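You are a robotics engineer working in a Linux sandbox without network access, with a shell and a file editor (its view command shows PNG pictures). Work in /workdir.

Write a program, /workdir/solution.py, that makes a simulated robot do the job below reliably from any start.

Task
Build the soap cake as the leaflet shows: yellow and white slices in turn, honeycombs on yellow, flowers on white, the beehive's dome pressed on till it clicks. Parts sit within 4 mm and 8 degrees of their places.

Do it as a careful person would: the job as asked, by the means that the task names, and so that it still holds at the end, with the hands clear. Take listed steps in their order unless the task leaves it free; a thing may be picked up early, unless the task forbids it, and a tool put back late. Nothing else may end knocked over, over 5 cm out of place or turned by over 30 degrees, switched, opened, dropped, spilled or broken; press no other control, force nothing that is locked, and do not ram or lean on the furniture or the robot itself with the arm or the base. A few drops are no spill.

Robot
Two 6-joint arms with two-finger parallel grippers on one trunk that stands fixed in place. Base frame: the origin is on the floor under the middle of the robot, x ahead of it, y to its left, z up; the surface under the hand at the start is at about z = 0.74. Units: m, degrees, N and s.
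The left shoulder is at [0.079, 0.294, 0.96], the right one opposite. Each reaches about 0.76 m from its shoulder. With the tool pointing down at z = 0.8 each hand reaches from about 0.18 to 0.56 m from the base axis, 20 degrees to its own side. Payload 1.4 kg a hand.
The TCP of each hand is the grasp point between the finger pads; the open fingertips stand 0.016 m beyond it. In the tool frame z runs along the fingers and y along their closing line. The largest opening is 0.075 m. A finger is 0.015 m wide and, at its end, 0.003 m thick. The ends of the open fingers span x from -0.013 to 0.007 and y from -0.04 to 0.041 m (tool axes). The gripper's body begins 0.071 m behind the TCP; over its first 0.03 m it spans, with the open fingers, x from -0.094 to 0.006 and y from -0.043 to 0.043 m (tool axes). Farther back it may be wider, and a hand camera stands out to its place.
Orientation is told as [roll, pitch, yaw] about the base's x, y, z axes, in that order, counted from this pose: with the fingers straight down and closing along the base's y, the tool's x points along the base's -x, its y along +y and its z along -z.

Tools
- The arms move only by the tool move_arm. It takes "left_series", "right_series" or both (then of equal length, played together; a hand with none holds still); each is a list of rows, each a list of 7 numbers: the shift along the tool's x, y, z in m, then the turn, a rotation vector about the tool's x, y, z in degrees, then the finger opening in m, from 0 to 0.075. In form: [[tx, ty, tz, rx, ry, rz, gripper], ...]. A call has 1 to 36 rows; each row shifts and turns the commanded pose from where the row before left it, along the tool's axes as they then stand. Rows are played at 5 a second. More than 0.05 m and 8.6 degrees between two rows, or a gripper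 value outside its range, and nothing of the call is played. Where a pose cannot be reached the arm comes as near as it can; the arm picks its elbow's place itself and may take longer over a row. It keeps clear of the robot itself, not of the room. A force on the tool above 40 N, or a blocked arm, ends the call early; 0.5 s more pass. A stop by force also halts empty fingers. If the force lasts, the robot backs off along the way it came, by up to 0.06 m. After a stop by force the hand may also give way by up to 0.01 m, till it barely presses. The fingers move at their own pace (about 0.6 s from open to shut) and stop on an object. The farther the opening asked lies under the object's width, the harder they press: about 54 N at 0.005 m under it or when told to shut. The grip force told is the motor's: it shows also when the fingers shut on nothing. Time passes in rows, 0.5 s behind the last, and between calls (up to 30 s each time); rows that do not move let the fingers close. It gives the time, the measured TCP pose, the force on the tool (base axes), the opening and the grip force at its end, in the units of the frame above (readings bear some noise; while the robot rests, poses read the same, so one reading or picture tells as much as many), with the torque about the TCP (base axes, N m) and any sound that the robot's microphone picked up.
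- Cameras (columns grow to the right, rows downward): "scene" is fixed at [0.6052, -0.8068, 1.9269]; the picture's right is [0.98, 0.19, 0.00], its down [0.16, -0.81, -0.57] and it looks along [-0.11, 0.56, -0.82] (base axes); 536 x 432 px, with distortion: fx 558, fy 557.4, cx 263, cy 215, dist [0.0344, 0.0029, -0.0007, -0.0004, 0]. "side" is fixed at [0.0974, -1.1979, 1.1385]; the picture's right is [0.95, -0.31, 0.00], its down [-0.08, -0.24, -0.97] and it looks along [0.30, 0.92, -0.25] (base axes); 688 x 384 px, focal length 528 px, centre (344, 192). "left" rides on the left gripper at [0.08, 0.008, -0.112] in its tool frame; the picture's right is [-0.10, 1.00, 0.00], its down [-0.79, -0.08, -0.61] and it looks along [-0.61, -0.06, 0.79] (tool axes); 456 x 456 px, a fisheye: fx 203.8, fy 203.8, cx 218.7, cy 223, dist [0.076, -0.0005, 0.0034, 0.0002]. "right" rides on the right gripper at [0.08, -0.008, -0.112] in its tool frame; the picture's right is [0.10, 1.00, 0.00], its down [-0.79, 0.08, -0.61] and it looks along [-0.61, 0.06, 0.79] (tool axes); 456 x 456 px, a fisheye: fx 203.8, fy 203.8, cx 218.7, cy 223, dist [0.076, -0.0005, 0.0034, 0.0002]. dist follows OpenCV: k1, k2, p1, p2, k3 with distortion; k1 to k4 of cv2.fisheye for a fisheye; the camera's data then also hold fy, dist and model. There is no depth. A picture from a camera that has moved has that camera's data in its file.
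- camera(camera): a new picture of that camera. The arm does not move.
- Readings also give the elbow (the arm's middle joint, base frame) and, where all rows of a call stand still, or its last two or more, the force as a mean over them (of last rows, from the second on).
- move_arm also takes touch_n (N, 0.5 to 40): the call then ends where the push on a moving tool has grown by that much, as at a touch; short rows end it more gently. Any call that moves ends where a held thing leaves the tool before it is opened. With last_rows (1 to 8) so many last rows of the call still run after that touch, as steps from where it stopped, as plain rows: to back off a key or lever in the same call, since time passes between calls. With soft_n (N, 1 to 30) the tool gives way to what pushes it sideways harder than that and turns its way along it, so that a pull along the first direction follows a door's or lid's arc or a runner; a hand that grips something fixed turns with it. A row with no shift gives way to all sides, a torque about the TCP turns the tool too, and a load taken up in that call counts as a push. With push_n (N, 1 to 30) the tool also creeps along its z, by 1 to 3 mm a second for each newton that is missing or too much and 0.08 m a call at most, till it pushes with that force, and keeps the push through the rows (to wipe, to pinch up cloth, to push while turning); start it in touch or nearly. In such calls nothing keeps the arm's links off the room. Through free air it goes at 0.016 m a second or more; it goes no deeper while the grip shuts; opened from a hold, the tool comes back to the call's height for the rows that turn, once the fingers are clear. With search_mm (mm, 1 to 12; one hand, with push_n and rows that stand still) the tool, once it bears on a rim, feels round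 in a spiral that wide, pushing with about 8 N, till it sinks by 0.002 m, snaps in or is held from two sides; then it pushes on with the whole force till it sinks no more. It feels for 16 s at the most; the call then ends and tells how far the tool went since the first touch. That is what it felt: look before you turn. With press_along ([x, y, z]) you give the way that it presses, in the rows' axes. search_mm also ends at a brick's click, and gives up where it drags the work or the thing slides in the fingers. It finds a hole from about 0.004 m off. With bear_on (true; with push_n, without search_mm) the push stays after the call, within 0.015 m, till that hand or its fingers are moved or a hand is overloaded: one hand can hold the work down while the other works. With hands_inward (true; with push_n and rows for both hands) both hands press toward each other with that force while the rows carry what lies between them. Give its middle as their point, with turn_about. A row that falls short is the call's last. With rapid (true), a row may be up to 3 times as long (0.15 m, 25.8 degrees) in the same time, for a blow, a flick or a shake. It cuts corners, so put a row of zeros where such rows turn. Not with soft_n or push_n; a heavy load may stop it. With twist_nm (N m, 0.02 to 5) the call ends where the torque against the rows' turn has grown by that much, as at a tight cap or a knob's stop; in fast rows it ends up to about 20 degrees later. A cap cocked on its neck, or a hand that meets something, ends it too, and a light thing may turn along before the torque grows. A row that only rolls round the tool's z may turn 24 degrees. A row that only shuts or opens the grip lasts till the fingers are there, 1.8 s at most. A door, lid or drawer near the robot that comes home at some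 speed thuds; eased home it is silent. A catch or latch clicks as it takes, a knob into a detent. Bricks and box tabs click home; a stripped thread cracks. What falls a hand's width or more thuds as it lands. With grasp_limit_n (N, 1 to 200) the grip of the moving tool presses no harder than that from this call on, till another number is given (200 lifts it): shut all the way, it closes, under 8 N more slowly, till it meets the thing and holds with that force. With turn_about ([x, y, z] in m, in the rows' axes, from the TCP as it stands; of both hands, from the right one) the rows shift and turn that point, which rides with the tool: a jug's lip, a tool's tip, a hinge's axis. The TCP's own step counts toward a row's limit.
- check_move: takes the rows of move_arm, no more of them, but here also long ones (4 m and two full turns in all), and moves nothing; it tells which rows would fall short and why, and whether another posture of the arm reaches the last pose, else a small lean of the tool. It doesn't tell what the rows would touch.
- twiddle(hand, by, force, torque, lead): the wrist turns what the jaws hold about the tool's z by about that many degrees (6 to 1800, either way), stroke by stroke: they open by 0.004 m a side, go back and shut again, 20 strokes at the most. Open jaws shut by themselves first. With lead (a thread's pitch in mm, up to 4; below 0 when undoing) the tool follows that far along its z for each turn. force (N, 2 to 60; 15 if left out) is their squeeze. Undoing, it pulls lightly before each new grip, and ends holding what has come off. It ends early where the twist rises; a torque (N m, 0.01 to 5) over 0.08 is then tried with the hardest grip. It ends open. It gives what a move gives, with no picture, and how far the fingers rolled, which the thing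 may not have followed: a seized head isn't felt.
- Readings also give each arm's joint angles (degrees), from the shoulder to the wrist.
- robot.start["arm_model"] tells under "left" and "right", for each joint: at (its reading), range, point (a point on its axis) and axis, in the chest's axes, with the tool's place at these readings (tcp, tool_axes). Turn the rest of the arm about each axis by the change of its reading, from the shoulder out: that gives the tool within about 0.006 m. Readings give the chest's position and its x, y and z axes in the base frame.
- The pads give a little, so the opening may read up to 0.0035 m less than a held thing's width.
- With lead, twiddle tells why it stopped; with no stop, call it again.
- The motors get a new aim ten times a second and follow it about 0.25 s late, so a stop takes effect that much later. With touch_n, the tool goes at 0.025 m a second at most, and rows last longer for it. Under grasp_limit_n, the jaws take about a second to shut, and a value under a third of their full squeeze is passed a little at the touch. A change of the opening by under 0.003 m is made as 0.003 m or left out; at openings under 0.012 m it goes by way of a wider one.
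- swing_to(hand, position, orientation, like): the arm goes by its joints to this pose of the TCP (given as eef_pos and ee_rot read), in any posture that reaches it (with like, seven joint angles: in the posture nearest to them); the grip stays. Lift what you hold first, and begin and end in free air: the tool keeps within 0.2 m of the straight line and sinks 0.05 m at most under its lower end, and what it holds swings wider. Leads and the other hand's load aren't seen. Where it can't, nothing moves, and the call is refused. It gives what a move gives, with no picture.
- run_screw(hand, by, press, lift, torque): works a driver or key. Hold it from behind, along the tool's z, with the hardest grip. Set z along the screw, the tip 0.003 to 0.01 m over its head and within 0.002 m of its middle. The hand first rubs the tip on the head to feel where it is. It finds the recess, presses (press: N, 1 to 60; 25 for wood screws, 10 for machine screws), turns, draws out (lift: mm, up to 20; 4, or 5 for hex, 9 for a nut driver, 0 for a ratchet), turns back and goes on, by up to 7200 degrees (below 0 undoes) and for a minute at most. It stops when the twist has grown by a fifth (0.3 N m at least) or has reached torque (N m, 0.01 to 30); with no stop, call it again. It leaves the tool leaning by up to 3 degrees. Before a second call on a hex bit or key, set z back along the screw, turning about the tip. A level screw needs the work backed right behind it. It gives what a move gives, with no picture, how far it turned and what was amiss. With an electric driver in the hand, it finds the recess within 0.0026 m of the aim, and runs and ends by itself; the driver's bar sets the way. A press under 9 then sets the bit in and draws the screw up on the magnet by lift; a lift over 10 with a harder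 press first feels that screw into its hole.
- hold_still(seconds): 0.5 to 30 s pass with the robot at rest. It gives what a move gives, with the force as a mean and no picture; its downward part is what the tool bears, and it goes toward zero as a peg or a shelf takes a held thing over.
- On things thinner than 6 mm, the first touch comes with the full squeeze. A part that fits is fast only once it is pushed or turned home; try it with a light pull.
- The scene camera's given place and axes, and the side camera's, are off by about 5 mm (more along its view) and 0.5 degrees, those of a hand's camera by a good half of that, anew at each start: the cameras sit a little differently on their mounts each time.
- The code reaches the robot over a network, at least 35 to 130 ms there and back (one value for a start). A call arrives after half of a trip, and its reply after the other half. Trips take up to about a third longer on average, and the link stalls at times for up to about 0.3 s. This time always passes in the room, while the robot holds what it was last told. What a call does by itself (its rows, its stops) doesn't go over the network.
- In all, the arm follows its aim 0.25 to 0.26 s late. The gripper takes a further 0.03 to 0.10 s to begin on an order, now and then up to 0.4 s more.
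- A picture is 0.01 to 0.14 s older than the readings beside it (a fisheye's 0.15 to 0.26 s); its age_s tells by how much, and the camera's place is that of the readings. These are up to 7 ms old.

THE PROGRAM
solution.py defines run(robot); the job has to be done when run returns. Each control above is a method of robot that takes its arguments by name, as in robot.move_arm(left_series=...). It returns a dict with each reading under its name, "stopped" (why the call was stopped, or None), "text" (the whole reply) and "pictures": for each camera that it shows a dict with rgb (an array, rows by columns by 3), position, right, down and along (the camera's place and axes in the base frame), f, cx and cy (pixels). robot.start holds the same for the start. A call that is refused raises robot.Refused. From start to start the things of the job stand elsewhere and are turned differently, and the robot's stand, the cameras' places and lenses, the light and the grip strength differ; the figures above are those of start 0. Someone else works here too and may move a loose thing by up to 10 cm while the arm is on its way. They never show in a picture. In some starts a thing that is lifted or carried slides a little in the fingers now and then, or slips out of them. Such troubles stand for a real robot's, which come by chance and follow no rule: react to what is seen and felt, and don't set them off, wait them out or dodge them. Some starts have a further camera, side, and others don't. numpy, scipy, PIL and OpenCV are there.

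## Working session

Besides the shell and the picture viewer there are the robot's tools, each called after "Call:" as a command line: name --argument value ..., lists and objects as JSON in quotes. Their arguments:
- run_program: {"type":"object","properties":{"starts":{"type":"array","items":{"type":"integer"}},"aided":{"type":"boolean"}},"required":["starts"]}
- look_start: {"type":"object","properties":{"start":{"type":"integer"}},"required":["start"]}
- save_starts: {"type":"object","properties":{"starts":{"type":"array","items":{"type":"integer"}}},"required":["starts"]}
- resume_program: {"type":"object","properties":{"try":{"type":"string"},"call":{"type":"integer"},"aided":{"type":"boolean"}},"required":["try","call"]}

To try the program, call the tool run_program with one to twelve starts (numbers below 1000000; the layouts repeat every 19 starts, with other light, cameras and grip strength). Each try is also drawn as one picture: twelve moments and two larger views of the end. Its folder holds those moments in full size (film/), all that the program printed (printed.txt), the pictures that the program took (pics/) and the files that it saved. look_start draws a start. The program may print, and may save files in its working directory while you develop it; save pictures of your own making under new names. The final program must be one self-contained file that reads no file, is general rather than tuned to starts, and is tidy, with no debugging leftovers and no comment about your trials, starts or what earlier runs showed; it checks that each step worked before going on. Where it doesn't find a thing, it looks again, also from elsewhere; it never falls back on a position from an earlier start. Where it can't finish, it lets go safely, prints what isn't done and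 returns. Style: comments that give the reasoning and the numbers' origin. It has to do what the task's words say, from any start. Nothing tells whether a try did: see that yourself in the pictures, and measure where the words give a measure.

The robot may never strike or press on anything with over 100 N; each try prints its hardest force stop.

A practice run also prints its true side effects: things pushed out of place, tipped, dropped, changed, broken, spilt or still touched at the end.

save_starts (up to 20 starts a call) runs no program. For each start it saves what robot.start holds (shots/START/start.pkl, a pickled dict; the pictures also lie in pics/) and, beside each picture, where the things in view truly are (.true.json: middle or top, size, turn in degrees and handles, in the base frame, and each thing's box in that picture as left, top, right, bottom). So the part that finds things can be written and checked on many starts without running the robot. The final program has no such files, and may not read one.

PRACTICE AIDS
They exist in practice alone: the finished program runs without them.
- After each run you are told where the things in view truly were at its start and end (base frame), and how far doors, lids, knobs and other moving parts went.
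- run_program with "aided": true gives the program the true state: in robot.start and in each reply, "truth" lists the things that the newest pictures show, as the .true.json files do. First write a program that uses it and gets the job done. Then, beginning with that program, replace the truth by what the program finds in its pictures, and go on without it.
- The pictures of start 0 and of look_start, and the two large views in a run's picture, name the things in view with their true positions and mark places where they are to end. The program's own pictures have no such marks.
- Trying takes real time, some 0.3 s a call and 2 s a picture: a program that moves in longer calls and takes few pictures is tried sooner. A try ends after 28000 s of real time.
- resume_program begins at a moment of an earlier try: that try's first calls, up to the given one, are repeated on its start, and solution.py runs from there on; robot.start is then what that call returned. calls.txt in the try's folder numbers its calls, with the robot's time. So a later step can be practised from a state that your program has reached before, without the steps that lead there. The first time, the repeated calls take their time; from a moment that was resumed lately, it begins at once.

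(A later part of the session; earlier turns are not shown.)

```bash
cd /workdir; cat src/50_hand*
```

```text
# ---------------------------------------------------------------------------------------------
# Moving one hand. All poses here are true ones; the linkage turns them into commands.
# ---------------------------------------------------------------------------------------------

class Setback(Exception):
    """A step did not work out."""


class Jam(Setback):
    """The load can't get to its seat as it is held."""


def eased(strides):
    """Shares of a way that is so many full strides long, with two shorter ones at each end."""
    count = int(strides) + 3 if strides > 1 else 1 + int(3 * strides)
    steps = np.minimum(np.minimum(np.arange(count), np.arange(count)[::-1]) + 1, 3)
    return np.cumsum(steps) / steps.sum()


def straight(start, end, pace=30 * MM):
    """Poses along a straight line, at most `pace` and 7 degrees apart."""
    twist = twist_between(start, end)
    strides = max(length(twist[3:]) / pace, length(twist[:3]) / (7 * DEG))
    return [nudged(start, twist * share) for share in eased(strides)]


def drawn_back(tool, base, fold):
    """The pose, drawn toward the arm's base until the elbow is folded at least that much."""
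    inward = unit((base - tool)[:3, 3] * [1, 1, 0])
    while backward(inverse(base) @ tool)[2] < JOINT_LOW[2] + max(fold, DEG):
        tool = shifted(tool, inward * MM)
    return tool


class Hand(Linkage):
    # N m per radian: the joints' lag behind their command against the force read, when pressing.
    STIFFNESS = np.array([300, 330, 250, 20, 14, 8])

    def __init__(self, belief, robot, side):
        super().__init__(belief, robot.start, side)
        self.robot, self.sign = robot, 1 if side == "left" else -1
        self.opening, self.load, self.hold = OPEN, None, None
        self.command, self.lead = None, np.zeros(3)
        self.tied = False                       # has its camera seen the plate yet?
        self.grey = np.zeros(2, np.float32)     # the tint that its camera gives to the table
        self.take_reply(robot.start)

    def take_reply(self, reply):
        rotation = Rotation.from_euler("xyz", reply[self.side + "_ee_rot"], degrees=True)
        self.take_reading(pose(reply[self.side + "_eef_pos"], rotation.as_matrix() @ DOWN))
        self.width, self.reply = reply[self.side + "_width"], reply
        self.push = reply[self.side + "_ft_force"][2]
        self.listen(reply)

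    def listen(self, reply):
        """The dome is heard to snap on, and to pop when it comes off again."""
        sounds = str(reply.get("heard"))
        if self.load and self.load.kind is DOME:
            snaps = "snap" in sounds or "click" in sounds
            self.load.clicked = (self.load.clicked or snaps) and "pop" not in sounds

    def restart(self):
        """Rows count from the last command, which isn't told; a swing on the spot sets it."""
        self.command, self.lead = self.told_for(self.tool), np.zeros(3)
        rotation = Rotation.from_matrix(self.command[:3, :3] @ DOWN)
        with contextlib.suppress(self.robot.Refused):
            self.take_reply(self.robot.swing_to(
                hand=self.side, position=self.command[:3, 3].tolist(),
                orientation=rotation.as_euler("xyz", degrees=True).tolist(),
                like=self.reply[self.side + "_joint angles"]))

    def play(self, commands, rest=2, **options):
        """One row for each command. The joints need two more rows to come to rest."""
        rows = []
        for goal in commands:
            last, goal = self.command, drawn_back(goal, self.told_base, 4 * DEG)
            twist = twist_between(last, goal)
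            count = int(max(length(twist[3:]) / (49 * MM), length(twist[:3]) / (8.5 * DEG))) + 1
            for part in range(count):
                command = nudged(last, twist * (part + 1) / count)
                step = twist_between(np.eye(4), inverse(self.command) @ command)
                rows.append([*step[3:].tolist(), *(step[:3] / DEG).tolist(), self.opening])
                self.command = command
        rows += [[0, 0, 0, 0, 0, 0, self.opening]] * rest
        for first in range(0, len(rows), 36):
            self.take_reply(self.robot.move_arm(**{self.side + "_series": rows[first:first + 36]},
                                                **options))
            if self.reply["stopped"]:
                reason = self.reply["stopped"]
                self.restart()
                raise Setback(f"the {self.side} arm stopped: {reason}")

    def follow(self, way):
        self.lead = np.zeros(3)
        self.play([self.told_for(tool) for tool in way])

    def miss(self, target):
        """The shift that is missing to a tool pose, at the foot of the load or at the fingers."""
        point = PINCH if self.load is None else self.load.local[:3, 3]
        return carry(target, point) - carry(self.tool, point)

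    def approach(self, target, learn, pace=15 * MM):
        """Friction keeps the joints some mm behind their command, and by much the same as long as
        the hand keeps going down. So the command leads; a share of each miss is added to that."""
        self.play(straight(self.command, shifted(self.told_for(target), self.lead), pace))
        miss = self.miss(target)
        self.lead = np.clip(self.lead + np.clip(miss, -6 * MM, 6 * MM) * learn, -14 * MM, 14 * MM)
        return miss

    def sink(self, target):
        """Friction leaves the hand high now and then, so it is asked deeper until it is down or
        meets something: in free air the upward force reads 3 N at most. Tells if it is down."""
        miss = self.approach(target, 0.3, 8 * MM)
        for _ in range(5):
            if miss[2] > -2 * MM or self.push > 7:
                break
            self.lead[2] += 0.4 * max(miss[2], -6 * MM)
            miss = self.approach(target, 0, 8 * MM)
        return miss[2] > -3.5 * MM

    def push_down(self, force):
        """Each joint is asked beyond its reading by its share of a force straight down at the load.
        A command that only lay deeper would bend the soft wrist and push sideways, too."""
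        tool, points, axes = forward(self.angles)
        torques = -force * joint_twists(points, axes, carry(tool, self.load.local[:3, 3]))[5]
        command = self.told_base @ forward(self.angles + torques / self.STIFFNESS)[0]
        self.play(straight(self.command, command, 4 * MM), rest=3)

    def rise(self, height):
        self.play(straight(self.command, self.told_for(self.within_reach(raised(self.tool, height)))))

    def set_fingers(self, opening):
        self.opening = opening
        self.play([], rest=4)

    def grips(self):
        return self.width > 1.5 * MM

    def swing(self, start, end):
        """Poses from start to end by the joints, which is always in reach, on an even slope."""
        first, last = (backward(inverse(self.base) @ tool) for tool in (start, end))
        twists = [twist_between(*(forward(first + (last - first) * (share + ahead))[0]
                                  for ahead in (0, 0.1))) for share in (0, 0.45, 0.9)]
        strides = 10 * max(max(length(twist[3:]) / (42 * MM), length(twist[:3]) / (7.5 * DEG))
                           for twist in twists)
        way = []
        for share in eased(strides):
            tool = self.base @ forward(first + (last - first) * share)[0]
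            level = raised(tool, start[2, 3] + (end - start)[2, 3] * share - tool[2, 3])
            way.append(self.within_reach(level))
        return way

    def within_reach(self, tool):
        return drawn_back(tool, self.base, 10 * DEG + self.figures[2])

    def azimuth(self, point):
        return np.arctan2(*(point - self.base[:3, 3])[1::-1])

    def drawn_in(self, azimuth):
        """A pose high over the near part of the table."""
        return self.base @ pose([*polar(0.27, azimuth), 0.02], tool_axes(azimuth, 0))

    def photograph(self):
        reply = self.robot.camera(camera=self.side)
        picture = reply["pictures"][self.side]
        self.listen(reply)
        self.take_reading(self.told_camera(picture) @ inverse(self.told_mount))
        return View(picture, self)
```

```bash
cd /workdir; cat src/60_scene*
```

```text
# ---------------------------------------------------------------------------------------------
# Following things in pictures
# ---------------------------------------------------------------------------------------------

def box(*ranges):
    return np.array(list(itertools.product(*ranges)), float)


# The robot's stand overhangs the table's near edge (measured in pictures).
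STAND = Blocks.around([box((-0.2, 0.164), (-0.46, 0.46), (0.795, 0.865))]
                      + [box((0, 0.13), (y - 0.06, y + 0.06), (0.86, 1.0)) for y in (-0.3, 0.3)])


class Scene:
    GOOD = 0.55     # right fits score 0.65 to 0.95, fits to the wrong edges mostly under 0.45
    SHOVE = spread([4, 4, 8], [4, 4, 3])        # how far a standing thing may get by a touch
    SLIDE = spread(5, [1.5, 1.5, 4])            # a held thing slides mainly downward

    def __init__(self, robot):
        self.belief, self.things, self.mats = Belief(), [], np.zeros((0, 3))
        self.hands = [Hand(self.belief, robot, side) for side in ("left", "right")]
        self.swells = {kind: Swell(self.belief, kind) for kind in [PLATE] + PARTS}
        self.plate, self.leaflet, self.middle = None, None, 0.0
        self.losses = []        # places from which something has gone
        self.mishaps = []       # hands, and poses in which they have failed

    def of_kind(self, kind):
        return [thing for thing in self.things if thing.kind is kind]

    def lacking(self):
        return [kind for kind in PARTS
                if sum(thing.trust > 0 for thing in self.of_kind(kind)) < kind.count]

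    def cake(self):
        return [thing for thing in self.things if thing.seated]

    def solids(self, but):
        return [STAND] + [thing.kind.shape.blocks.placed(thing.frame)
                          for thing in self.things if thing is not but]

    def screens(self, hand, but=None):
        """All that can hide something from this hand's camera."""
        return Blocks.joined(self.solids(but) + [
            gripper(round(other.width / MM), other is not hand).blocks.placed(other.tool)
            for other in self.hands])

    def obstacles(self, but=None):
        """The things, the table, and the walls behind it and to its left (measured in pictures)."""
        return Blocks.joined(self.solids(but) + [Blocks.around([
            box((0, 1), (-1, 1), (0.6, TABLE - MM)), box((0.91, 1), (-1, 1), (0.6, 1.5)),
            box((0, 1), (self.middle + 0.64, 1), (0.6, 1.5))])])

    def accept(self, fit, rates):
        """Blur and shading shift an edge by a part of a pixel, and alike in every picture. That
        bounds what one fit can tell, most of all about distance, which it takes from size."""
        sight = fit.frame[:3, 3] - fit.view.eye
        pixel, span = length(sight) / fit.view.focal[0], np.ptp(fit.outline.pixels, axis=0).max()
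        bias = block_diag(np.eye(3) * (0.4 / span) ** 2,
                          np.eye(3) * (0.15 * pixel) ** 2
                          + np.outer(sight, sight) * (0.3 / span) ** 2)
        damping = np.linalg.inv(np.eye(6) + fit.information @ bias)
        self.belief.fuse(rates, damping @ fit.information, damping @ fit.pull)

    def match_fingers(self, view):
        """The fingers show where the camera sits on the hand."""
        hand = view.hand
        rates = hand.tool_rates(hand.tool[:3, 3]) - hand.camera_rates(hand.tool[:3, 3])
        fit = Fit(view, finger_outline(round(hand.width / MM, 1)), hand.tool,
                  self.belief.doubt(rates))
        if fit.score > 0.65:
            self.accept(fit, rates)

    def fit(self, view, thing, more=0.0):
        """Fits a thing where it is expected, with some more doubt if asked; changes nothing."""
        swell, toward = self.swells[thing.kind], view.eye - thing.position
        rates = (thing.rates() - view.hand.camera_rates(thing.position)
                 + self.belief.rates(swell, np.r_[0, 0, 0, toward][:, None]))
        fit = Fit(view, thing.kind.shape, shifted(thing.frame, toward * swell.share),
                  self.belief.doubt(rates) + more, self.screens(view.hand, thing), thing.kind.period)
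        fit.rates = rates
        return fit

    def loosen_cake(self, noise):
        """The plate may have been moved, with all that sits on it."""
        ways = sum(self.belief.rates(thing, lever(thing.position - self.plate.position).T)
                   for thing in self.cake())
        self.belief.covariance += ways.T @ noise @ ways

    def unsettle(self, thing, hand):
        """A thing is seen out of place. The other things in view will tell what has moved."""
        if thing.holder:
            return thing.loosen(self.SLIDE)
        hand.loosen()
        if thing.seated:
            self.loosen_cake(spread([0, 0, 0.7], [1.5, 1.5, 0]))
        if thing is not self.plate:
            thing.loosen(self.SHOVE / 9 if thing.seated else self.SHOVE)

    def follow(self, view, thing):
        """Corrects the belief by a thing's outline; if that isn't there, looks a little around.
        Tells how much trust it loses by not being there."""
        fit = self.fit(view, thing)
        if fit.share < 0.3:
            return 0
        if thing.holder or fit.score < 0.72 or fit.oddness > 20:
            wide = self.fit(view, thing, self.SLIDE if thing.holder else self.SHOVE)
            margin = -0.02 if fit.oddness > 20 else 0.12 if thing.seated else 0.07
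            if wide.share > 0.4 and wide.score > max(fit.score + margin, 0.65):
                self.unsettle(thing, view.hand)
                fit = wide
        clear = fit.share > 0.6 and not thing.holder
        paint = 0.0 if thing is self.plate else fit.paint(thing.kind)
        if clear and not thing.seated and paint < 0.3 * max(map(fit.paint, PARTS)) - 0.03:
            return 2
        if fit.score > self.GOOD and fit.oddness < 30:
            self.accept(fit, fit.rates)
            thing.trust, thing.seen = min(thing.trust + 1, 4), view
            return 0
        if thing.holder:
            self.regain(view, thing, fit.score)
        return clear * (5 if fit.score < 0.35 and paint < 0.15 else not thing.seated)

    def regain(self, view, thing, score):
        """A knock swings a held thing about the line between the pads, maybe far."""
        before, choices = thing.local, []
        for angle in np.r_[-40:0:8, 8:41:8] * DEG:
            thing.local = pose(PINCH, turn([0, angle, 0])) @ pose(-PINCH) @ before
            choices.append((self.fit(view, thing, self.SLIDE), thing.local))
        fit, thing.local = max(choices, key=lambda choice: choice[0].score)
        if fit.share > 0.5 and fit.score > max(score + 0.15, 0.65):
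            thing.loosen(self.SLIDE)
            self.accept(fit, fit.rates)
            thing.seen = view
        else:
            thing.local = before

    def ground(self, view, thing):
        """Takes in that a loose thing stands on the table or on a mat, unless it leans on a mat's
        edge. The round dome's lean can't be seen well, so there the colours round it decide."""
        around = view.project(thing.position + np.c_[circle(16), np.zeros(16)]
                              * (thing.kind.outer + 4 * MM))
        tints = view.look_up(view.tints, around)[view.shows(around)]
        green, grey = (tints[:, 0] < -0.15).any(), (length(tints) < 0.1).any()
        height = thing.position[2] - TABLE
        if green == grey:
            gap, most_gap, most_lean = MAT * (height > MAT / 2) - height, 1.5, 3.5
        else:
            gap, most_gap, most_lean = MAT * green - height, 5, 15 if thing.kind is DOME else 5
        if lean_of(thing.frame) < most_lean * DEG and abs(gap) < most_gap * MM:
            thing.loosen(np.diag(np.r_[lean_of(thing.frame), lean_of(thing.frame), np.zeros(4)] ** 2))
            level = flat_pose(thing.position + UP * gap, yaw_of(thing.frame))
            self.belief.insist(thing.rates()[[0, 1, 5]], twist_between(thing.frame, level)[[0, 1, 5]],
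                               [0.3 * DEG, 0.3 * DEG, 0.2 * MM])

    def study(self, view):
        """Follows the known things in a picture, and looks for those that are lacking."""
        if view.hand.load is None:
            self.match_fingers(view)
        if not view.hand.tied:
            self.discover_plate(view)
        if not view.hand.tied:
            return
        near = [thing for thing in self.things
                if length(thing.position - view.eye) < 0.42 and thing is not self.leaflet]
        near.sort(key=lambda thing: (thing is not self.plate, -thing.trust,
                                     length(thing.position - view.eye)))
        doubts = [self.follow(view, thing) for thing in near]
        cake_seen = any(thing.seen is view for thing in self.cake())
        for thing, doubt in zip(near, doubts):
            if thing.seated and not cake_seen:      # then it is the plate that has gone
                self.plate.trust = -1 if doubt else self.plate.trust
            elif thing is not self.plate:
                self.distrust(thing, doubt)
        if cake_seen:
            self.plate.trust = max(self.plate.trust, 1)
        if self.plate.trust < 0:
            self.discover_plate(view)
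        if self.leaflet is None:
            self.discover_leaflet(view)
        if self.leaflet and self.lacking():
            self.admit(view, self.candidates(view, self.lacking(), TABLE + MAT / 2))
            self.note_mats(view)

    def distrust(self, thing, doubt):
        thing.trust -= doubt
        if thing.trust < 0 and not thing.holder and thing in self.things:
            self.things.remove(thing)
            self.losses += [thing.position] * (thing.seen is not None)

    def note_mats(self, view):
        """Green places under the camera. A part is not put down across a mat's edge."""
        grid = np.mgrid[-0.2:0.2:0.01, -0.2:0.2:0.01, 0:1].reshape(3, -1).T
        grid += [*view.eye[:2].round(2), TABLE + MAT]
        pixels = view.project(grid)
        green = view.shows(pixels) & (view.look_up(view.tints, pixels)[:, 0] < -0.15)
        self.mats = np.unique(np.vstack([self.mats, grid[green]]).round(3), axis=0)

    def candidates(self, view, kinds, floor):
        """Kinds, with a pose on this floor and its doubt, for the top faces that a picture shows."""
        screens, maps = self.screens(view.hand, self.plate if PLATE in kinds else None), {}
        for kind in kinds:
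            level = floor + round(kind.top / (20 * MM)) * 20 * MM - 3 * MM
            if view.eye[2] - level < 60 * MM:
                continue
            if level not in maps:
                maps[level] = TopMap(view, level, self.middle, screens)
            for top, yaw in maps[level].likely_places(kind, 2 if kind is PLATE else 6):
                sight = (top - view.eye) / (top - view.eye)[2]
                foot = top + sight * (floor + kind.top - level) - UP * kind.top
                # Its height under the camera is in doubt, and with it its place along the sight.
                height = min(self.belief.doubt(view.hand.camera_rates(foot))[5, 5], (8 * MM) ** 2)
                doubt = spread([4, 4, {0: 0.1, 360: 8}.get(round(kind.period / DEG), 60)],
                               np.array([1, 1, 0]) * (6 if kind in (PLATE, HIVE) else 2.5))
                doubt[3:, 3:] += np.outer(sight, sight) * (height + (3 * MM) ** 2)
                yield kind, flat_pose(foot, yaw), doubt

    def admit(self, view, candidates, share=0.7):
        """Makes things of the candidates that fit, the best first, where no other thing is."""
        screens, found = self.screens(view.hand), []
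        for kind, frame, doubt in candidates:
            fit = Fit(view, kind.shape, frame, doubt, screens, kind.period)
            if fit.score > self.GOOD + 0.05 and fit.share > share and fit.paint(kind) > 0.4:
                found.append((fit.score * fit.paint(kind) ** 0.3, fit, kind))
        for _, fit, kind in sorted(found, key=lambda entry: -entry[0]):
            gaps = [(thing.kind, fit.frame[:3, 3] - thing.position) for thing in self.things]
            if all(length(gap[:2]) > 0.8 * (other.inner + kind.inner)
                   or gap[2] > max(other.top - 9 * MM, 8 * MM) for other, gap in gaps):
                thing = Thing(self.belief, kind, fit.start, spread([5, 5, 60], [50, 50, 3]))
                self.accept(fit, thing.rates() - view.hand.camera_rates(thing.position))
                self.things.append(thing)

    def discover_plate(self, view):
        """Till an arm has seen the plate it may be 5 cm from where it is read, so several heights
        are tried. Once it has, a plate that shows elsewhere has been moved."""
        hand, screens = view.hand, self.screens(view.hand, self.plate)
        fits = [Fit(view, PLATE.shape, frame, doubt, screens, PLATE.period)
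                for rise in ([0] if hand.tied else range(-36, 37, 12))
                for _, frame, doubt in self.candidates(view, [PLATE], TABLE + rise * MM)]
        fits = [Fit(view, PLATE.shape, fit.frame, spread(3, 4), screens, PLATE.period)
                for fit in sorted(fits, key=lambda fit: -fit.score)[:4]]
        fits = [fit for fit in fits if fit.score > self.GOOD and fit.share > 0.4]
        if not fits:
            return
        seen = max(fits, key=lambda fit: fit.score * fit.share ** 0.3).frame
        if self.plate is None:
            self.plate = Thing(self.belief, PLATE, flat_pose([*seen[:2, 3], TABLE]),
                               spread([0.02, 0.02, 30], [100, 100, 0.1]))
            self.plate.seated, self.middle = True, seen[1, 3]
            self.things.append(self.plate)
        elif hand.tied:
            self.loosen_cake(spread([0, 0, 15], [60, 60, 0]))
        # Its eight ribs look the same after each eighth of a turn.
        spin = yaw_of(self.plate.frame) - yaw_of(seen)
        seen = inverse(view.frame) @ seen @ flat_pose((0, 0, 0), spin - wrapped(spin, PLATE.period))
        for _ in range(2):
            self.belief.insist(self.plate.rates() - hand.camera_rates(self.plate.position),
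                               twist_between(self.plate.frame, view.frame @ seen),
                               [1.5 * DEG] * 3 + [3 * MM] * 3)
        hand.tied, self.plate.trust = True, 0
        self.follow(view, self.plate)

    def discover_leaflet(self, view):
        """It stands somewhere behind the plate. It matters as an obstacle, and because its
        drawings of the parts must not be taken for parts. The table is laid out about it."""
        foot, screens = self.plate.position, self.screens(view.hand)
        starts = [flat_pose(foot + [x, y, 0]) for x in np.arange(0.16, 0.31, 0.035)
                  for y in np.arange(-0.07, 0.08, 0.035)]
        outline = Outline(view, LEAFLET.shape, starts[len(starts) // 2], screens)
        if (outline.points[:, 2] < 0.01).sum() < 110 or length(foot - view.eye) > 0.4:
            return      # less than two thirds of its lower edge are in clear view
        fit = max((Fit(view, LEAFLET.shape, start, spread([0.3, 1, 2], [10, 10, 2]), screens)
                   for start in starts), key=lambda fit: fit.score * fit.size ** 0.7)
        if fit.score > 0.5:
            self.leaflet = Thing(self.belief, LEAFLET, fit.start, spread(20, 100))
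            fit.information, fit.pull = np.eye(6) * 1e6, fit.twist * 1e6
            self.accept(fit, self.leaflet.rates() - view.hand.camera_rates(self.leaflet.position))
            self.things.append(self.leaflet)
            self.middle = np.clip(foot[1], *self.leaflet.position[1] + np.array([-0.03, 0.03]))
```

```bash
cd /workdir; cat src/70_plan*
```

```text
# ---------------------------------------------------------------------------------------------
# Planning: which hand takes a part how, where it is put down in between, and on which way
# ---------------------------------------------------------------------------------------------

class Seat:
    """A place for a part: a pose on another seat's part, or with no base on the table. On the way
    down the part passes gates: at each height (mm) it must be within that play (mm) of its line."""

    def __init__(self, kind, base, local, gates=((0, 5),)):
        self.kind, self.base, self.local, self.part = kind, base, local, None
        self.gates = np.array(gates) * MM

    @property
    def frame(self):
        return self.local if self.base is None else self.base.part.frame @ self.local

    def spins(self):
        """Turns about its axis after which the part sits just as well."""
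        step = 30 * DEG if self.base is None else self.kind.period or 15 * DEG
        return [flat_pose((0, 0, 0), yaw) for yaw in np.arange(0, 6.28, step)]

    def misfit(self, thing):
        """How far off a thing is, as a share of the 4 mm and 8 degrees that the task allows."""
        off = inverse(self.frame) @ thing.frame
        yaw = wrapped(yaw_of(off), self.kind.period) if self.kind.period else 0.0
        return max(length(off[:3, 3]) / (4 * MM), np.hypot(yaw, lean_of(off)) / (8 * DEG))

    def take(self, thing):
        """A seated part stands flat on its base; on a peg it has 0.4 mm of play, between the
        plate's ribs 1 mm."""
        base, self.part, thing.seated = self.base.part, thing, True
        rates = thing.rates() - lever(thing.position - base.position) @ base.rates()
        spin = yaw_of(inverse(self.frame) @ thing.frame)
        gaps = twist_between(thing.frame, self.frame @ flat_pose((0, 0, 0), spin))
        play = (1.5 if self.kind in (YELLOW, WHITE) else 0.4) * MM
        thing.belief.insist(rates, gaps, [0.5 * DEG, 0.5 * DEG, 9, play, play, 0.3 * MM])


def free_spots(scene, kind, count=8):
    """Bare places on the table that both hands reach with ease."""
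    grid = np.mgrid[0.24:0.5:0.02, -0.3:0.3:0.02, TABLE:1].reshape(3, -1).T
    reach = np.max([length((grid - hand.base[:3, 3])[:, :2]) for hand in scene.hands], 0)
    solids, spots = Blocks.joined(scene.solids(None)), []
    for spot in grid[np.argsort(reach - 0.5 * grid[:, 0])]:
        if (len(spots) < count and all(length(spot - other) > 0.039 for other in spots)
                and length(scene.mats - spot).min(initial=1) > kind.outer + 15 * MM
                and solids.clearance(spot[None] + 0.012 * UP, 0.1) > kind.outer + 22 * MM):
            spots.append(spot)
    return [Seat(kind, None, flat_pose(spot)) for spot in spots]


def spare(width, at_pick):
    """Opening that leaves room for errors: 6 mm a side to take a part, 4 mm to leave it."""
    return min(max(width + (12 if at_pick else 8) * MM, 18 * MM), OPEN)


class Plan:
    """The cheapest way of a thing to one of the seats, in up to three carries. A carry needs one
    hold that works at both its ends. Collisions are slow to test, so only the best way is tested,
    till one is found that stands. Gives its cost, and hand, hold and end of its first carry."""
    CARRY = 4.0     # cost of a carry; 1 is about 35 degrees of tilt or a joint 12 degrees from its stop

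    def __init__(self, scene, thing, seats, to_come=()):
        self.obstacles, self.thing = Blocks.joined([scene.obstacles(thing), *to_come]), thing
        self.mishaps = scene.mishaps
        self.ends = [(seat, spin) for seat in seats + free_spots(scene, thing.kind)
                     for spin in seat.spins()]
        self.frames = np.array([thing.frame] + [seat.frame @ spin for seat, spin in self.ends])
        self.final = np.array([False] + [seat in seats for seat, _ in self.ends])
        self.options = list(itertools.product(scene.hands, HOLDS[thing.kind]))
        self.costs = np.hstack([self.posture_costs(hand, HOLDS[thing.kind]) for hand in scene.hands])
        if thing.holder:
            self.options.append((thing.holder, thing.holder.hold))
            self.costs = np.hstack([self.costs,
                                    self.posture_costs(thing.holder, [thing.holder.hold])])
            self.costs[0, :-1], self.costs[0, -1] = np.inf, 0
        tested = {(0, len(self.options) - 1)} if thing.holder else set()
        while True:
            self.cost, way = self.cheapest()
            untested = [step for step in way if step not in tested]
            if not untested:
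                break
            tested.add(untested[0])
            self.costs[untested[0]] += self.crowding(*untested[0])
        if way:
            self.hand, self.hold = self.options[way[0][1]]
            self.seat, self.spin = self.ends[way[1][0] - 1]

    def posture_costs(self, hand, holds):
        tools = self.frames[:, None] @ np.array([hold.tool for hold in holds])
        slack = hand.slack(tools) / DEG
        tilt = (np.pi - lean_of(tools)) / DEG
        # A tilted hand's camera sees flatly, and so judges badly how far out a peg is.
        costs = ((tilt / 35) ** 2 + self.final[:, None] * (tilt / 26) ** 4
                 + np.maximum(28 - slack, 0) / 12 + [hold.cost for hold in holds])
        for failed in (tool for other, tool in self.mishaps if other is hand):
            turned = length(length(tools[..., :3, :3] - failed[:3, :3])) / np.sqrt(2)
            apart = length(tools[..., :2, 3] - failed[:2, 3])
            costs += 2.5 * np.exp(-(turned / (25 * DEG)) ** 2 - (apart / (25 * MM)) ** 2)
        return np.where(slack > 1, costs, np.inf)

    def cheapest(self):
        to_go = np.where(self.final, 0, np.inf)
        for _ in range(3):
            onward = self.costs[1:] + to_go[1:, None]
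            totals = self.costs + onward.min(0) + self.CARRY
            to_go = np.where(self.final, 0, totals.min(1))
        way, place = [], 0
        while to_go[0] < np.inf and not self.final[place]:
            option = totals[place].argmin()
            way.append((place, option))
            place = onward[:, option].argmin() + 1
            way.append((place, option))
        return to_go[0], way

    def crowding(self, place, option):
        """No hold that touches anything; a cost for one that comes within 8 mm of a neighbour, or
        from which the camera doesn't see the part on the way down."""
        (hand, hold), frame, kind = self.options[option], self.frames[place], self.thing.kind
        body, tool = gripper(round(spare(hold.width, not self.final[place]) / MM)), frame @ hold.tool
        if self.obstacles.gap_to(body, tool) < 1.5 * MM:
            return np.inf
        cost = max(8 - self.obstacles.gap_to(body, raised(tool, 5 * MM)) / MM, 0) ** 2 / 8
        rim = carry(frame, np.c_[kind.rim, np.full(len(kind.rim), kind.top / 2)])
        for height in [] if self.final[place] else [4 * MM, 30 * MM]:
            eye = raised(tool @ hand.mount, kind.shape.height - hold.floor + height)[:3, 3]
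            cost += 6 * self.obstacles.hide(eye, rim, 2 * MM).any(1).mean() ** 2
        return cost


def route(scene, hand, goal):
    """Poses that take a hand straight up, across at the lowest free height, and straight down."""
    obstacles, start = scene.obstacles(hand.load), hand.tool
    body = gripper(round(max(hand.width, hand.opening) / MM))

    def free(way, room):
        return all(obstacles.gap_to(body, tool) > room and (
            hand.load is None or obstacles.gap_to(hand.load.kind.shape, tool @ hand.load.local) > room)
                   for one, other in zip(way, way[1:]) for tool in straight(one, other, 40 * MM))

    inner = [hand.drawn_in(hand.azimuth(tool[:3, 3])) for tool in (start, goal)]
    for room, stops in itertools.product((14 * MM, 5 * MM), ([], inner[:1], inner[1:], inner)):
        for height in np.arange(min(start[2, 3], goal[2, 3]), 1.0, 15 * MM):
            tops = [hand.within_reach(raised(tool, max(height - tool[2, 3], 0)))
                    for tool in (start, *stops, goal)]
            across = [tool for ends in zip(tops, tops[1:]) for tool in hand.swing(*ends)]
            if free(tops[:1] + across, room):
                return straight(start, tops[0]) + across + straight(tops[-1], goal)
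    raise Setback("there is no free way")
```

```bash
cd /workdir; cat src/80_job*
```

```text
# ---------------------------------------------------------------------------------------------
# The job
# ---------------------------------------------------------------------------------------------

class Builder:
    def __init__(self, robot):
        self.robot, self.scene = robot, Scene(robot)
        self.belief, self.hands = self.scene.belief, self.scene.hands
        self.active = self.hands[0]
        self.plate = Seat(PLATE, None, np.eye(4))
        # Heights and radii are the parts' own. Yellow lies on the plate's axes, as in the leaflet.
        # Slices pass their neighbours and then the ribs; the hive the slices and then its peg.
        slices = [Seat((YELLOW, WHITE)[sector % 2], self.plate,
                       flat_pose([*polar(61 * MM, sector * 45 * DEG), 14 * MM], sector * 45 * DEG),
                       [(40, 1.8), (5, 1.1)]) for sector in range(8)]
        hive = self.hive = Seat(HIVE, self.plate, pose(UP * 14 * MM), [(40, 1.8), (10.3, 1.1)])
        self.seats = slices + [hive] + [
            Seat(kind, hive, pose(UP * height * MM), [(96.6 - height, 0.9)])
            for kind, height in ((BIG_RING, 60), (SMALL_RING, 74), (DOME, 88))] + [
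            Seat(COMB if seat.kind is YELLOW else FLOWER, seat, pose(UP * 40.4 * MM), [(14, 0.9)])
            for seat in slices]

    # Moving and looking

    def travel(self, hand, goal):
        """One hand works at a time; the other waits high up on its own side."""
        if self.active is not hand:
            self.park(self.active)
        self.active = hand
        hand.follow(route(self.scene, hand, goal))

    def park(self, hand):
        hand.follow(route(self.scene, hand, hand.drawn_in(hand.sign * 20 * DEG)))

    def look(self, hand):
        view = hand.photograph()
        self.scene.study(view)
        return view

    def look_at(self, x, y, distance=0.19, hands=None):
        """Looks at a place on the table as steeply as a hand can, from over the tallest part."""
        point, obstacles, choices = np.array([x, y, TABLE]), self.scene.obstacles(), []
        for more, hand, tilt in itertools.product((0, 30, 60), hands or self.hands, range(-10, 46, 5)):
            axes = tool_axes(hand.azimuth(point), tilt * DEG)
            tool = pose(point - axes @ [0.03, 0, distance + more * MM], axes)
            tool[2, 3] = max(tool[2, 3], TABLE + 0.14)
            if hand.slack(tool) > 5 * DEG:
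                choices.append((abs(tilt - 5) + 12 * (hand is not self.active) + more, hand, tool))
        for _, hand, tool in sorted(choices, key=lambda choice: choice[0]):
            if obstacles.gap_to(gripper(75), tool) > 18 * MM:
                if hand.load is None:
                    hand.opening = OPEN
                self.travel(hand, tool)
                return self.look(hand)

    def hands_in_turn(self):
        return sorted(self.hands, key=lambda hand: hand is not self.active)

    def knows_plate(self):
        scene = self.scene
        return scene.leaflet and scene.plate.trust > 0 and all(hand.tied for hand in self.hands)

    def find_plate(self):
        """The plate and the leaflet behind it. Both cameras see the plate, which ties the arms."""
        scene = self.scene
        for x, y in itertools.product((0.46, 0.4, 0.52), (0.06, -0.1, 0.22)):
            if scene.plate is None or scene.plate.trust < 0:
                self.look_at(x, y)
        for ahead, aside in itertools.product((0.0, 0.05, -0.05), (0, 0.07, -0.07)):
            for hand in self.hands_in_turn() if scene.plate else []:
                self.look_at(*scene.plate.position[:2] + [ahead, aside + 0.05 * hand.sign],
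                             hands=[hand])
            if self.knows_plate():
                self.plate.part = scene.plate
                return
        raise Setback("the plate or the leaflet is not to be seen")

    def confirm_parts(self):
        for thing in list(self.scene.things):
            if thing.trust == 0 and thing.kind in self.scene.lacking():
                self.look_at(*thing.position[:2], 0.15)

    def search_cake(self):
        """A part that fell over the plate may lie on it, on the slices or even on its seat."""
        scene, plate = self.scene, self.scene.plate.position
        for hand in self.hands_in_turn():
            view = scene.lacking() and self.look_at(*plate[:2], hands=[hand])
            if view:
                found = [entry for height in (14, 54.4)
                         for entry in scene.candidates(view, scene.lacking(), TABLE + height * MM)
                         if length(entry[1][:2, 3] - plate[:2]) < 85 * MM]
                found += [(seat.kind, seat.frame, spread([3, 3, 20], 2)) for seat in self.empty_seats()
                          if seat.base.part and seat.kind in scene.lacking()]
                scene.admit(view, found, 0.4)

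    def find_parts(self):
        """Looks for what is lacking till it is seen twice: first round where things have fallen or
        were moved from, then over the table in rows, more densely each time."""
        scene = self.scene
        while scene.losses:
            place = scene.losses.pop()[:2]
            for offset in [(0, 0), (0.02, 0.02), *circle(4) * 0.09]:
                if scene.lacking():
                    self.look_at(*place + offset, 0.17)
                if np.any(offset) and length(place - scene.plate.position[:2]) < 0.13:
                    self.search_cake()
                    break
        for xs, ys in (((0.28, 0.47, 0.66), (0.46, 0.25, 0.0, -0.25, -0.46)),
                       ((0.37, 0.56, 0.74), (-0.55, -0.35, -0.13, 0.13, 0.35, 0.55))):
            self.confirm_parts()
            for row, y in enumerate(ys):
                for x in xs[::-1 if row % 2 else 1]:
                    if scene.lacking():
                        self.look_at(x, scene.middle + y)
        self.search_cake()
        self.confirm_parts()
        scene.losses.clear()

    # Carrying one part

    def fetch(self, thing, hand, hold):
        """Takes a part, unless it proves to lie otherwise than was planned for."""
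        depth = thing.kind.shape.height - hold.floor
        hand.opening = spare(hold.width, True)
        planned = thing.frame
        self.travel(hand, raised(planned @ hold.tool, depth + 30 * MM))
        for heights in ((depth + 15 * MM, depth + 4 * MM), (4 * MM, 0)):
            view = self.look(hand)
            if thing.seen is not view:
                self.scene.distrust(thing, 2)
                raise Setback(f"the {thing.kind.name} is not seen where it was")
            if heights[-1]:
                self.scene.ground(view, thing)
            moved = twist_between(planned, thing.frame)
            if length(moved[3:]) > 6 * MM or length(moved[:3]) > 12 * DEG:
                return
            for height in heights:
                hand.approach(raised(thing.frame @ hold.tool, height), 0.7)
        hand.hold = copy.copy(hold)
        hand.set_fingers(0.0)
        if not max(hold.width - 6.5 * MM, MM) < hand.width < hold.width + 3 * MM:
            thing.loosen(self.scene.SHOVE)      # the pads give by up to 3.5 mm, so it isn't held so
            raise Setback(f"the fingers shut to {hand.width / MM:.1f} mm on the {thing.kind.name}")
        # The fingers push it to their middle and square to their faces.
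        thing.pass_to(hand, spread([2, 1.5, 3], [0.6, 2, 0.6]))
        hand.load, thing.seated = thing, False
        hand.rise(30 * MM)
        self.check_load(hand)

    def check_load(self, hand):
        """Measures anew how the load sits in the fingers, and where all around it stands."""
        thing, plate = hand.load, self.scene.plate.position
        thing.loosen(spread(0.5, 0.2))
        view = self.look(hand)
        if not hand.grips():
            raise Setback(f"the {thing.kind.name} has slipped out")
        hand.hold.tool = inverse(thing.local)
        if length(self.scene.plate.position - plate) > 8 * MM:
            raise Setback("the plate has moved")
        return view

    def deliver(self, hand, seat, spin):
        """Where the load is held up, it is tried again a little aside: first along the camera's
        sight, which is judged worst, then across it."""
        thing, top = hand.load, seat.gates[0, 0]
        for aside in np.array([(0, 0), (0, 0), (1.4, 0), (-1.4, 0), (0, 1.2), (0, -1.2)]) * MM:
            def over(height):
                tool = seat.frame @ spin @ inverse(thing.local)
                return shifted(tool, aside @ [np.cross(tool[:3, 1], UP), tool[:3, 1]] + UP * height)

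            self.travel(hand, hand.within_reach(over(top + 28 * MM)))
            view = self.check_load(hand)
            if seat.base and not any(other.seen is view for other in self.scene.cake()):
                self.scene.plate.trust = -1
                raise Setback("the plate is not seen where it was")
            hand.approach(over(top + 17 * MM), 0.9)
            down = self.lower(hand, over, seat)
            if thing.kind is DOME and seat.base:
                down = thing.clicked or down and self.press(hand, over)
            if down or not seat.base:       # on the table, what holds it up will carry it
                return self.release(hand, seat)
        raise Jam(f"the {thing.kind.name} did not go down")

    def lower(self, hand, over, seat):
        """Takes the load down through the gates; tells whether nothing held it up."""
        ends = [*seat.gates[1:, 0] + 17 * MM, 0.0]
        for (gate, play), end in zip(seat.gates, ends):
            for attempt in range(5):
                if attempt:
                    hand.approach(over(gate + 18 * MM), 0)
                hand.approach(over(gate + 9 * MM), 0.6)
                self.check_load(hand)
                if length(hand.approach(over(gate + 3 * MM), 0.5)[:2]) < play * (1 + attempt / 4):
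                    break
            start = max(gate - 5 * MM, end)
            for height in np.linspace(start, end, int(np.ceil((start - end) / (14 * MM))) + 1):
                if not hand.sink(over(height)):
                    return False
        return True

    def press(self, hand, over):
        """The task gives up to about 25 N for such a fit; the robot stops by itself at 40 N."""
        for force in range(8, 36, 3):
            if not hand.load.clicked and hand.push < 35:
                hand.push_down(force)
        hand.approach(over(0), 0)
        return hand.load.clicked

    def release(self, hand, seat=None):
        """A part that went down all the way is on its seat, unless the pictures show otherwise."""
        with contextlib.suppress(Setback):      # it is down, so it needs the fingers no more
            self.check_load(hand)
        thing, hand.load = hand.load, None
        thing.pass_to(None, spread(2, [1, 1, 2]))
        if seat and seat.base and seat.misfit(thing) < 1.5:
            seat.take(thing)
        hand.set_fingers(spare(hand.hold.width, False))
        hand.rise(thing.kind.shape.height - hand.hold.floor + 25 * MM)
        self.look(hand)

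    def set_down(self, hand):
        """Puts the load on a free place of the table, where it settles flat."""
        self.shift([hand.load], free_spots(self.scene, hand.load.kind))

    # Keeping track of the whole

    def is_filled(self, seat):
        part, base = seat.part, seat.base.part
        if part and not (base and part in self.scene.things and seat.misfit(part) < 1):
            seat.part, part.seated = None, False
        for thing in self.scene.of_kind(seat.kind):
            if (base and not seat.part and not thing.holder and seat.misfit(thing) < 0.75
                    and (thing.clicked or thing.kind is not DOME)):
                seat.take(thing)
        return seat.part is not None

    def empty_seats(self):
        return [seat for seat in self.seats if not self.is_filled(seat)]

    def hemmed_in(self):
        """A loose part behind the plate that a hand can take now, but not over the whole cake."""
        plate = self.scene.plate
        cake = Blocks.around([prism(circle(12) * radius, 0, top) * MM
                              for radius, top in ((92, 72), (32, 126))]).placed(plate.frame)
        for thing in self.scene.things:
            x, y, z = thing.position - plate.position
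            if thing.kind in PARTS and not thing.seated and x > 0 and abs(y) < 0.25:
                spots = free_spots(self.scene, thing.kind)
                if (Plan(self.scene, thing, spots, [cake]).cost
                        > Plan(self.scene, thing, spots).cost + Plan.CARRY):
                    return thing

    def advance(self, seats):
        """One carry toward filling one of these seats."""
        kind, held = seats[0].kind, self.active.load
        if held and held.kind is not kind:
            return self.set_down(self.active)
        loose = [held] if held else [thing for thing in self.scene.of_kind(kind) if not thing.seated]
        if not loose:
            return self.find_parts()
        self.shift(loose, seats)

    def shift(self, things, seats):
        """Makes the first carry of the cheapest plan. It is planned anew for the hold as it came."""
        plan = min((Plan(self.scene, thing, seats) for thing in things), key=lambda plan: plan.cost)
        thing = plan.thing
        if plan.cost < np.inf and not thing.holder:
            self.fetch(thing, plan.hand, plan.hold)
            if not thing.holder:
                return
            plan = Plan(self.scene, thing, seats)
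        if plan.cost < np.inf:
            return self.deliver(plan.hand, plan.seat, plan.spin)
        if not thing.holder:        # a closer look may show that it is in reach after all
            nearest = min(self.hands, key=lambda hand: length(hand.base[:3, 3] - thing.position))
            view = self.look_at(*thing.position[:2], 0.12, [nearest])
            if view and thing.seen is view:
                self.scene.ground(view, thing)
        raise Jam(f"no hold takes the {thing.kind.name} to its place")

    def recover(self, setback):
        """Gets the hand clear, and rid of a load that can't go on as it is."""
        print(setback)
        scene, hand = self.scene, self.active
        scene.mishaps.append((hand, hand.tool))
        if hand.load and hand.load.clicked:     # lifting it would pull the whole hive out
            self.release(hand)
        if hand.load and not hand.grips():
            scene.things.remove(hand.load)
            scene.losses.append(hand.load.position)
            hand.load = None
        if hand.load is None and hand.opening == 0:
            hand.set_fingers(spare(hand.hold.width, True))
        hand.rise(30 * MM)
        if hand.load and (isinstance(setback, Jam) or not self.knows_plate()):
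            self.set_down(hand)

    def step(self):
        """Does the next thing that is needed; tells when the cake is found to be complete."""
        held = self.active.load
        if not held and not (self.plate.part and self.knows_plate()):
            self.find_plate()
            self.find_parts()
        if not held and self.scene.losses:      # what has gone may now lie in the way
            self.find_parts()
        empty = self.empty_seats()
        thing = None if held or self.hive.part else self.hemmed_in()
        if thing:
            self.shift([thing], free_spots(self.scene, thing.kind))
            return False
        if empty:
            kind = min((seat.kind for seat in empty), key=PARTS.index)
            self.advance([seat for seat in empty if seat.kind is kind])
            return False
        for hand in self.hands_in_turn():
            self.look_at(*self.scene.plate.position[:2], hands=[hand])
        return not self.empty_seats()

    def build(self):
        """Steps on till the cake is complete, or 16 steps in a row have brought it no further."""
        for hand in self.hands:
            hand.restart()
            hand.follow(hand.swing(hand.tool, hand.drawn_in(hand.sign * 20 * DEG)))
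        setback, fewest, idle = None, len(self.seats), 0
        while idle < 16:
            try:
                if setback:
                    self.recover(setback)
                setback = None
                if self.step():
                    break
            except (Setback, self.robot.Refused, ValueError, cv2.error) as error:
                setback = error     # the last two: a picture that couldn't be worked out
            empty = len(self.empty_seats())
            fewest, idle = min(fewest, empty), 0 if empty < fewest else idle + 1

    def finish(self):
        """Leaves the hands empty and clear, and tells what isn't done."""
        with contextlib.suppress(Setback):
            if self.active.load:
                self.set_down(self.active)
        with contextlib.suppress(Setback):
            self.park(self.active)
        missing = [seat.kind.name for seat in self.empty_seats()]
        print("not in place: " + ", ".join(missing) if missing else "the cake is complete")


def run(robot):
    builder = Builder(robot)
    try:
        builder.build()
    finally:
        builder.finish()
```

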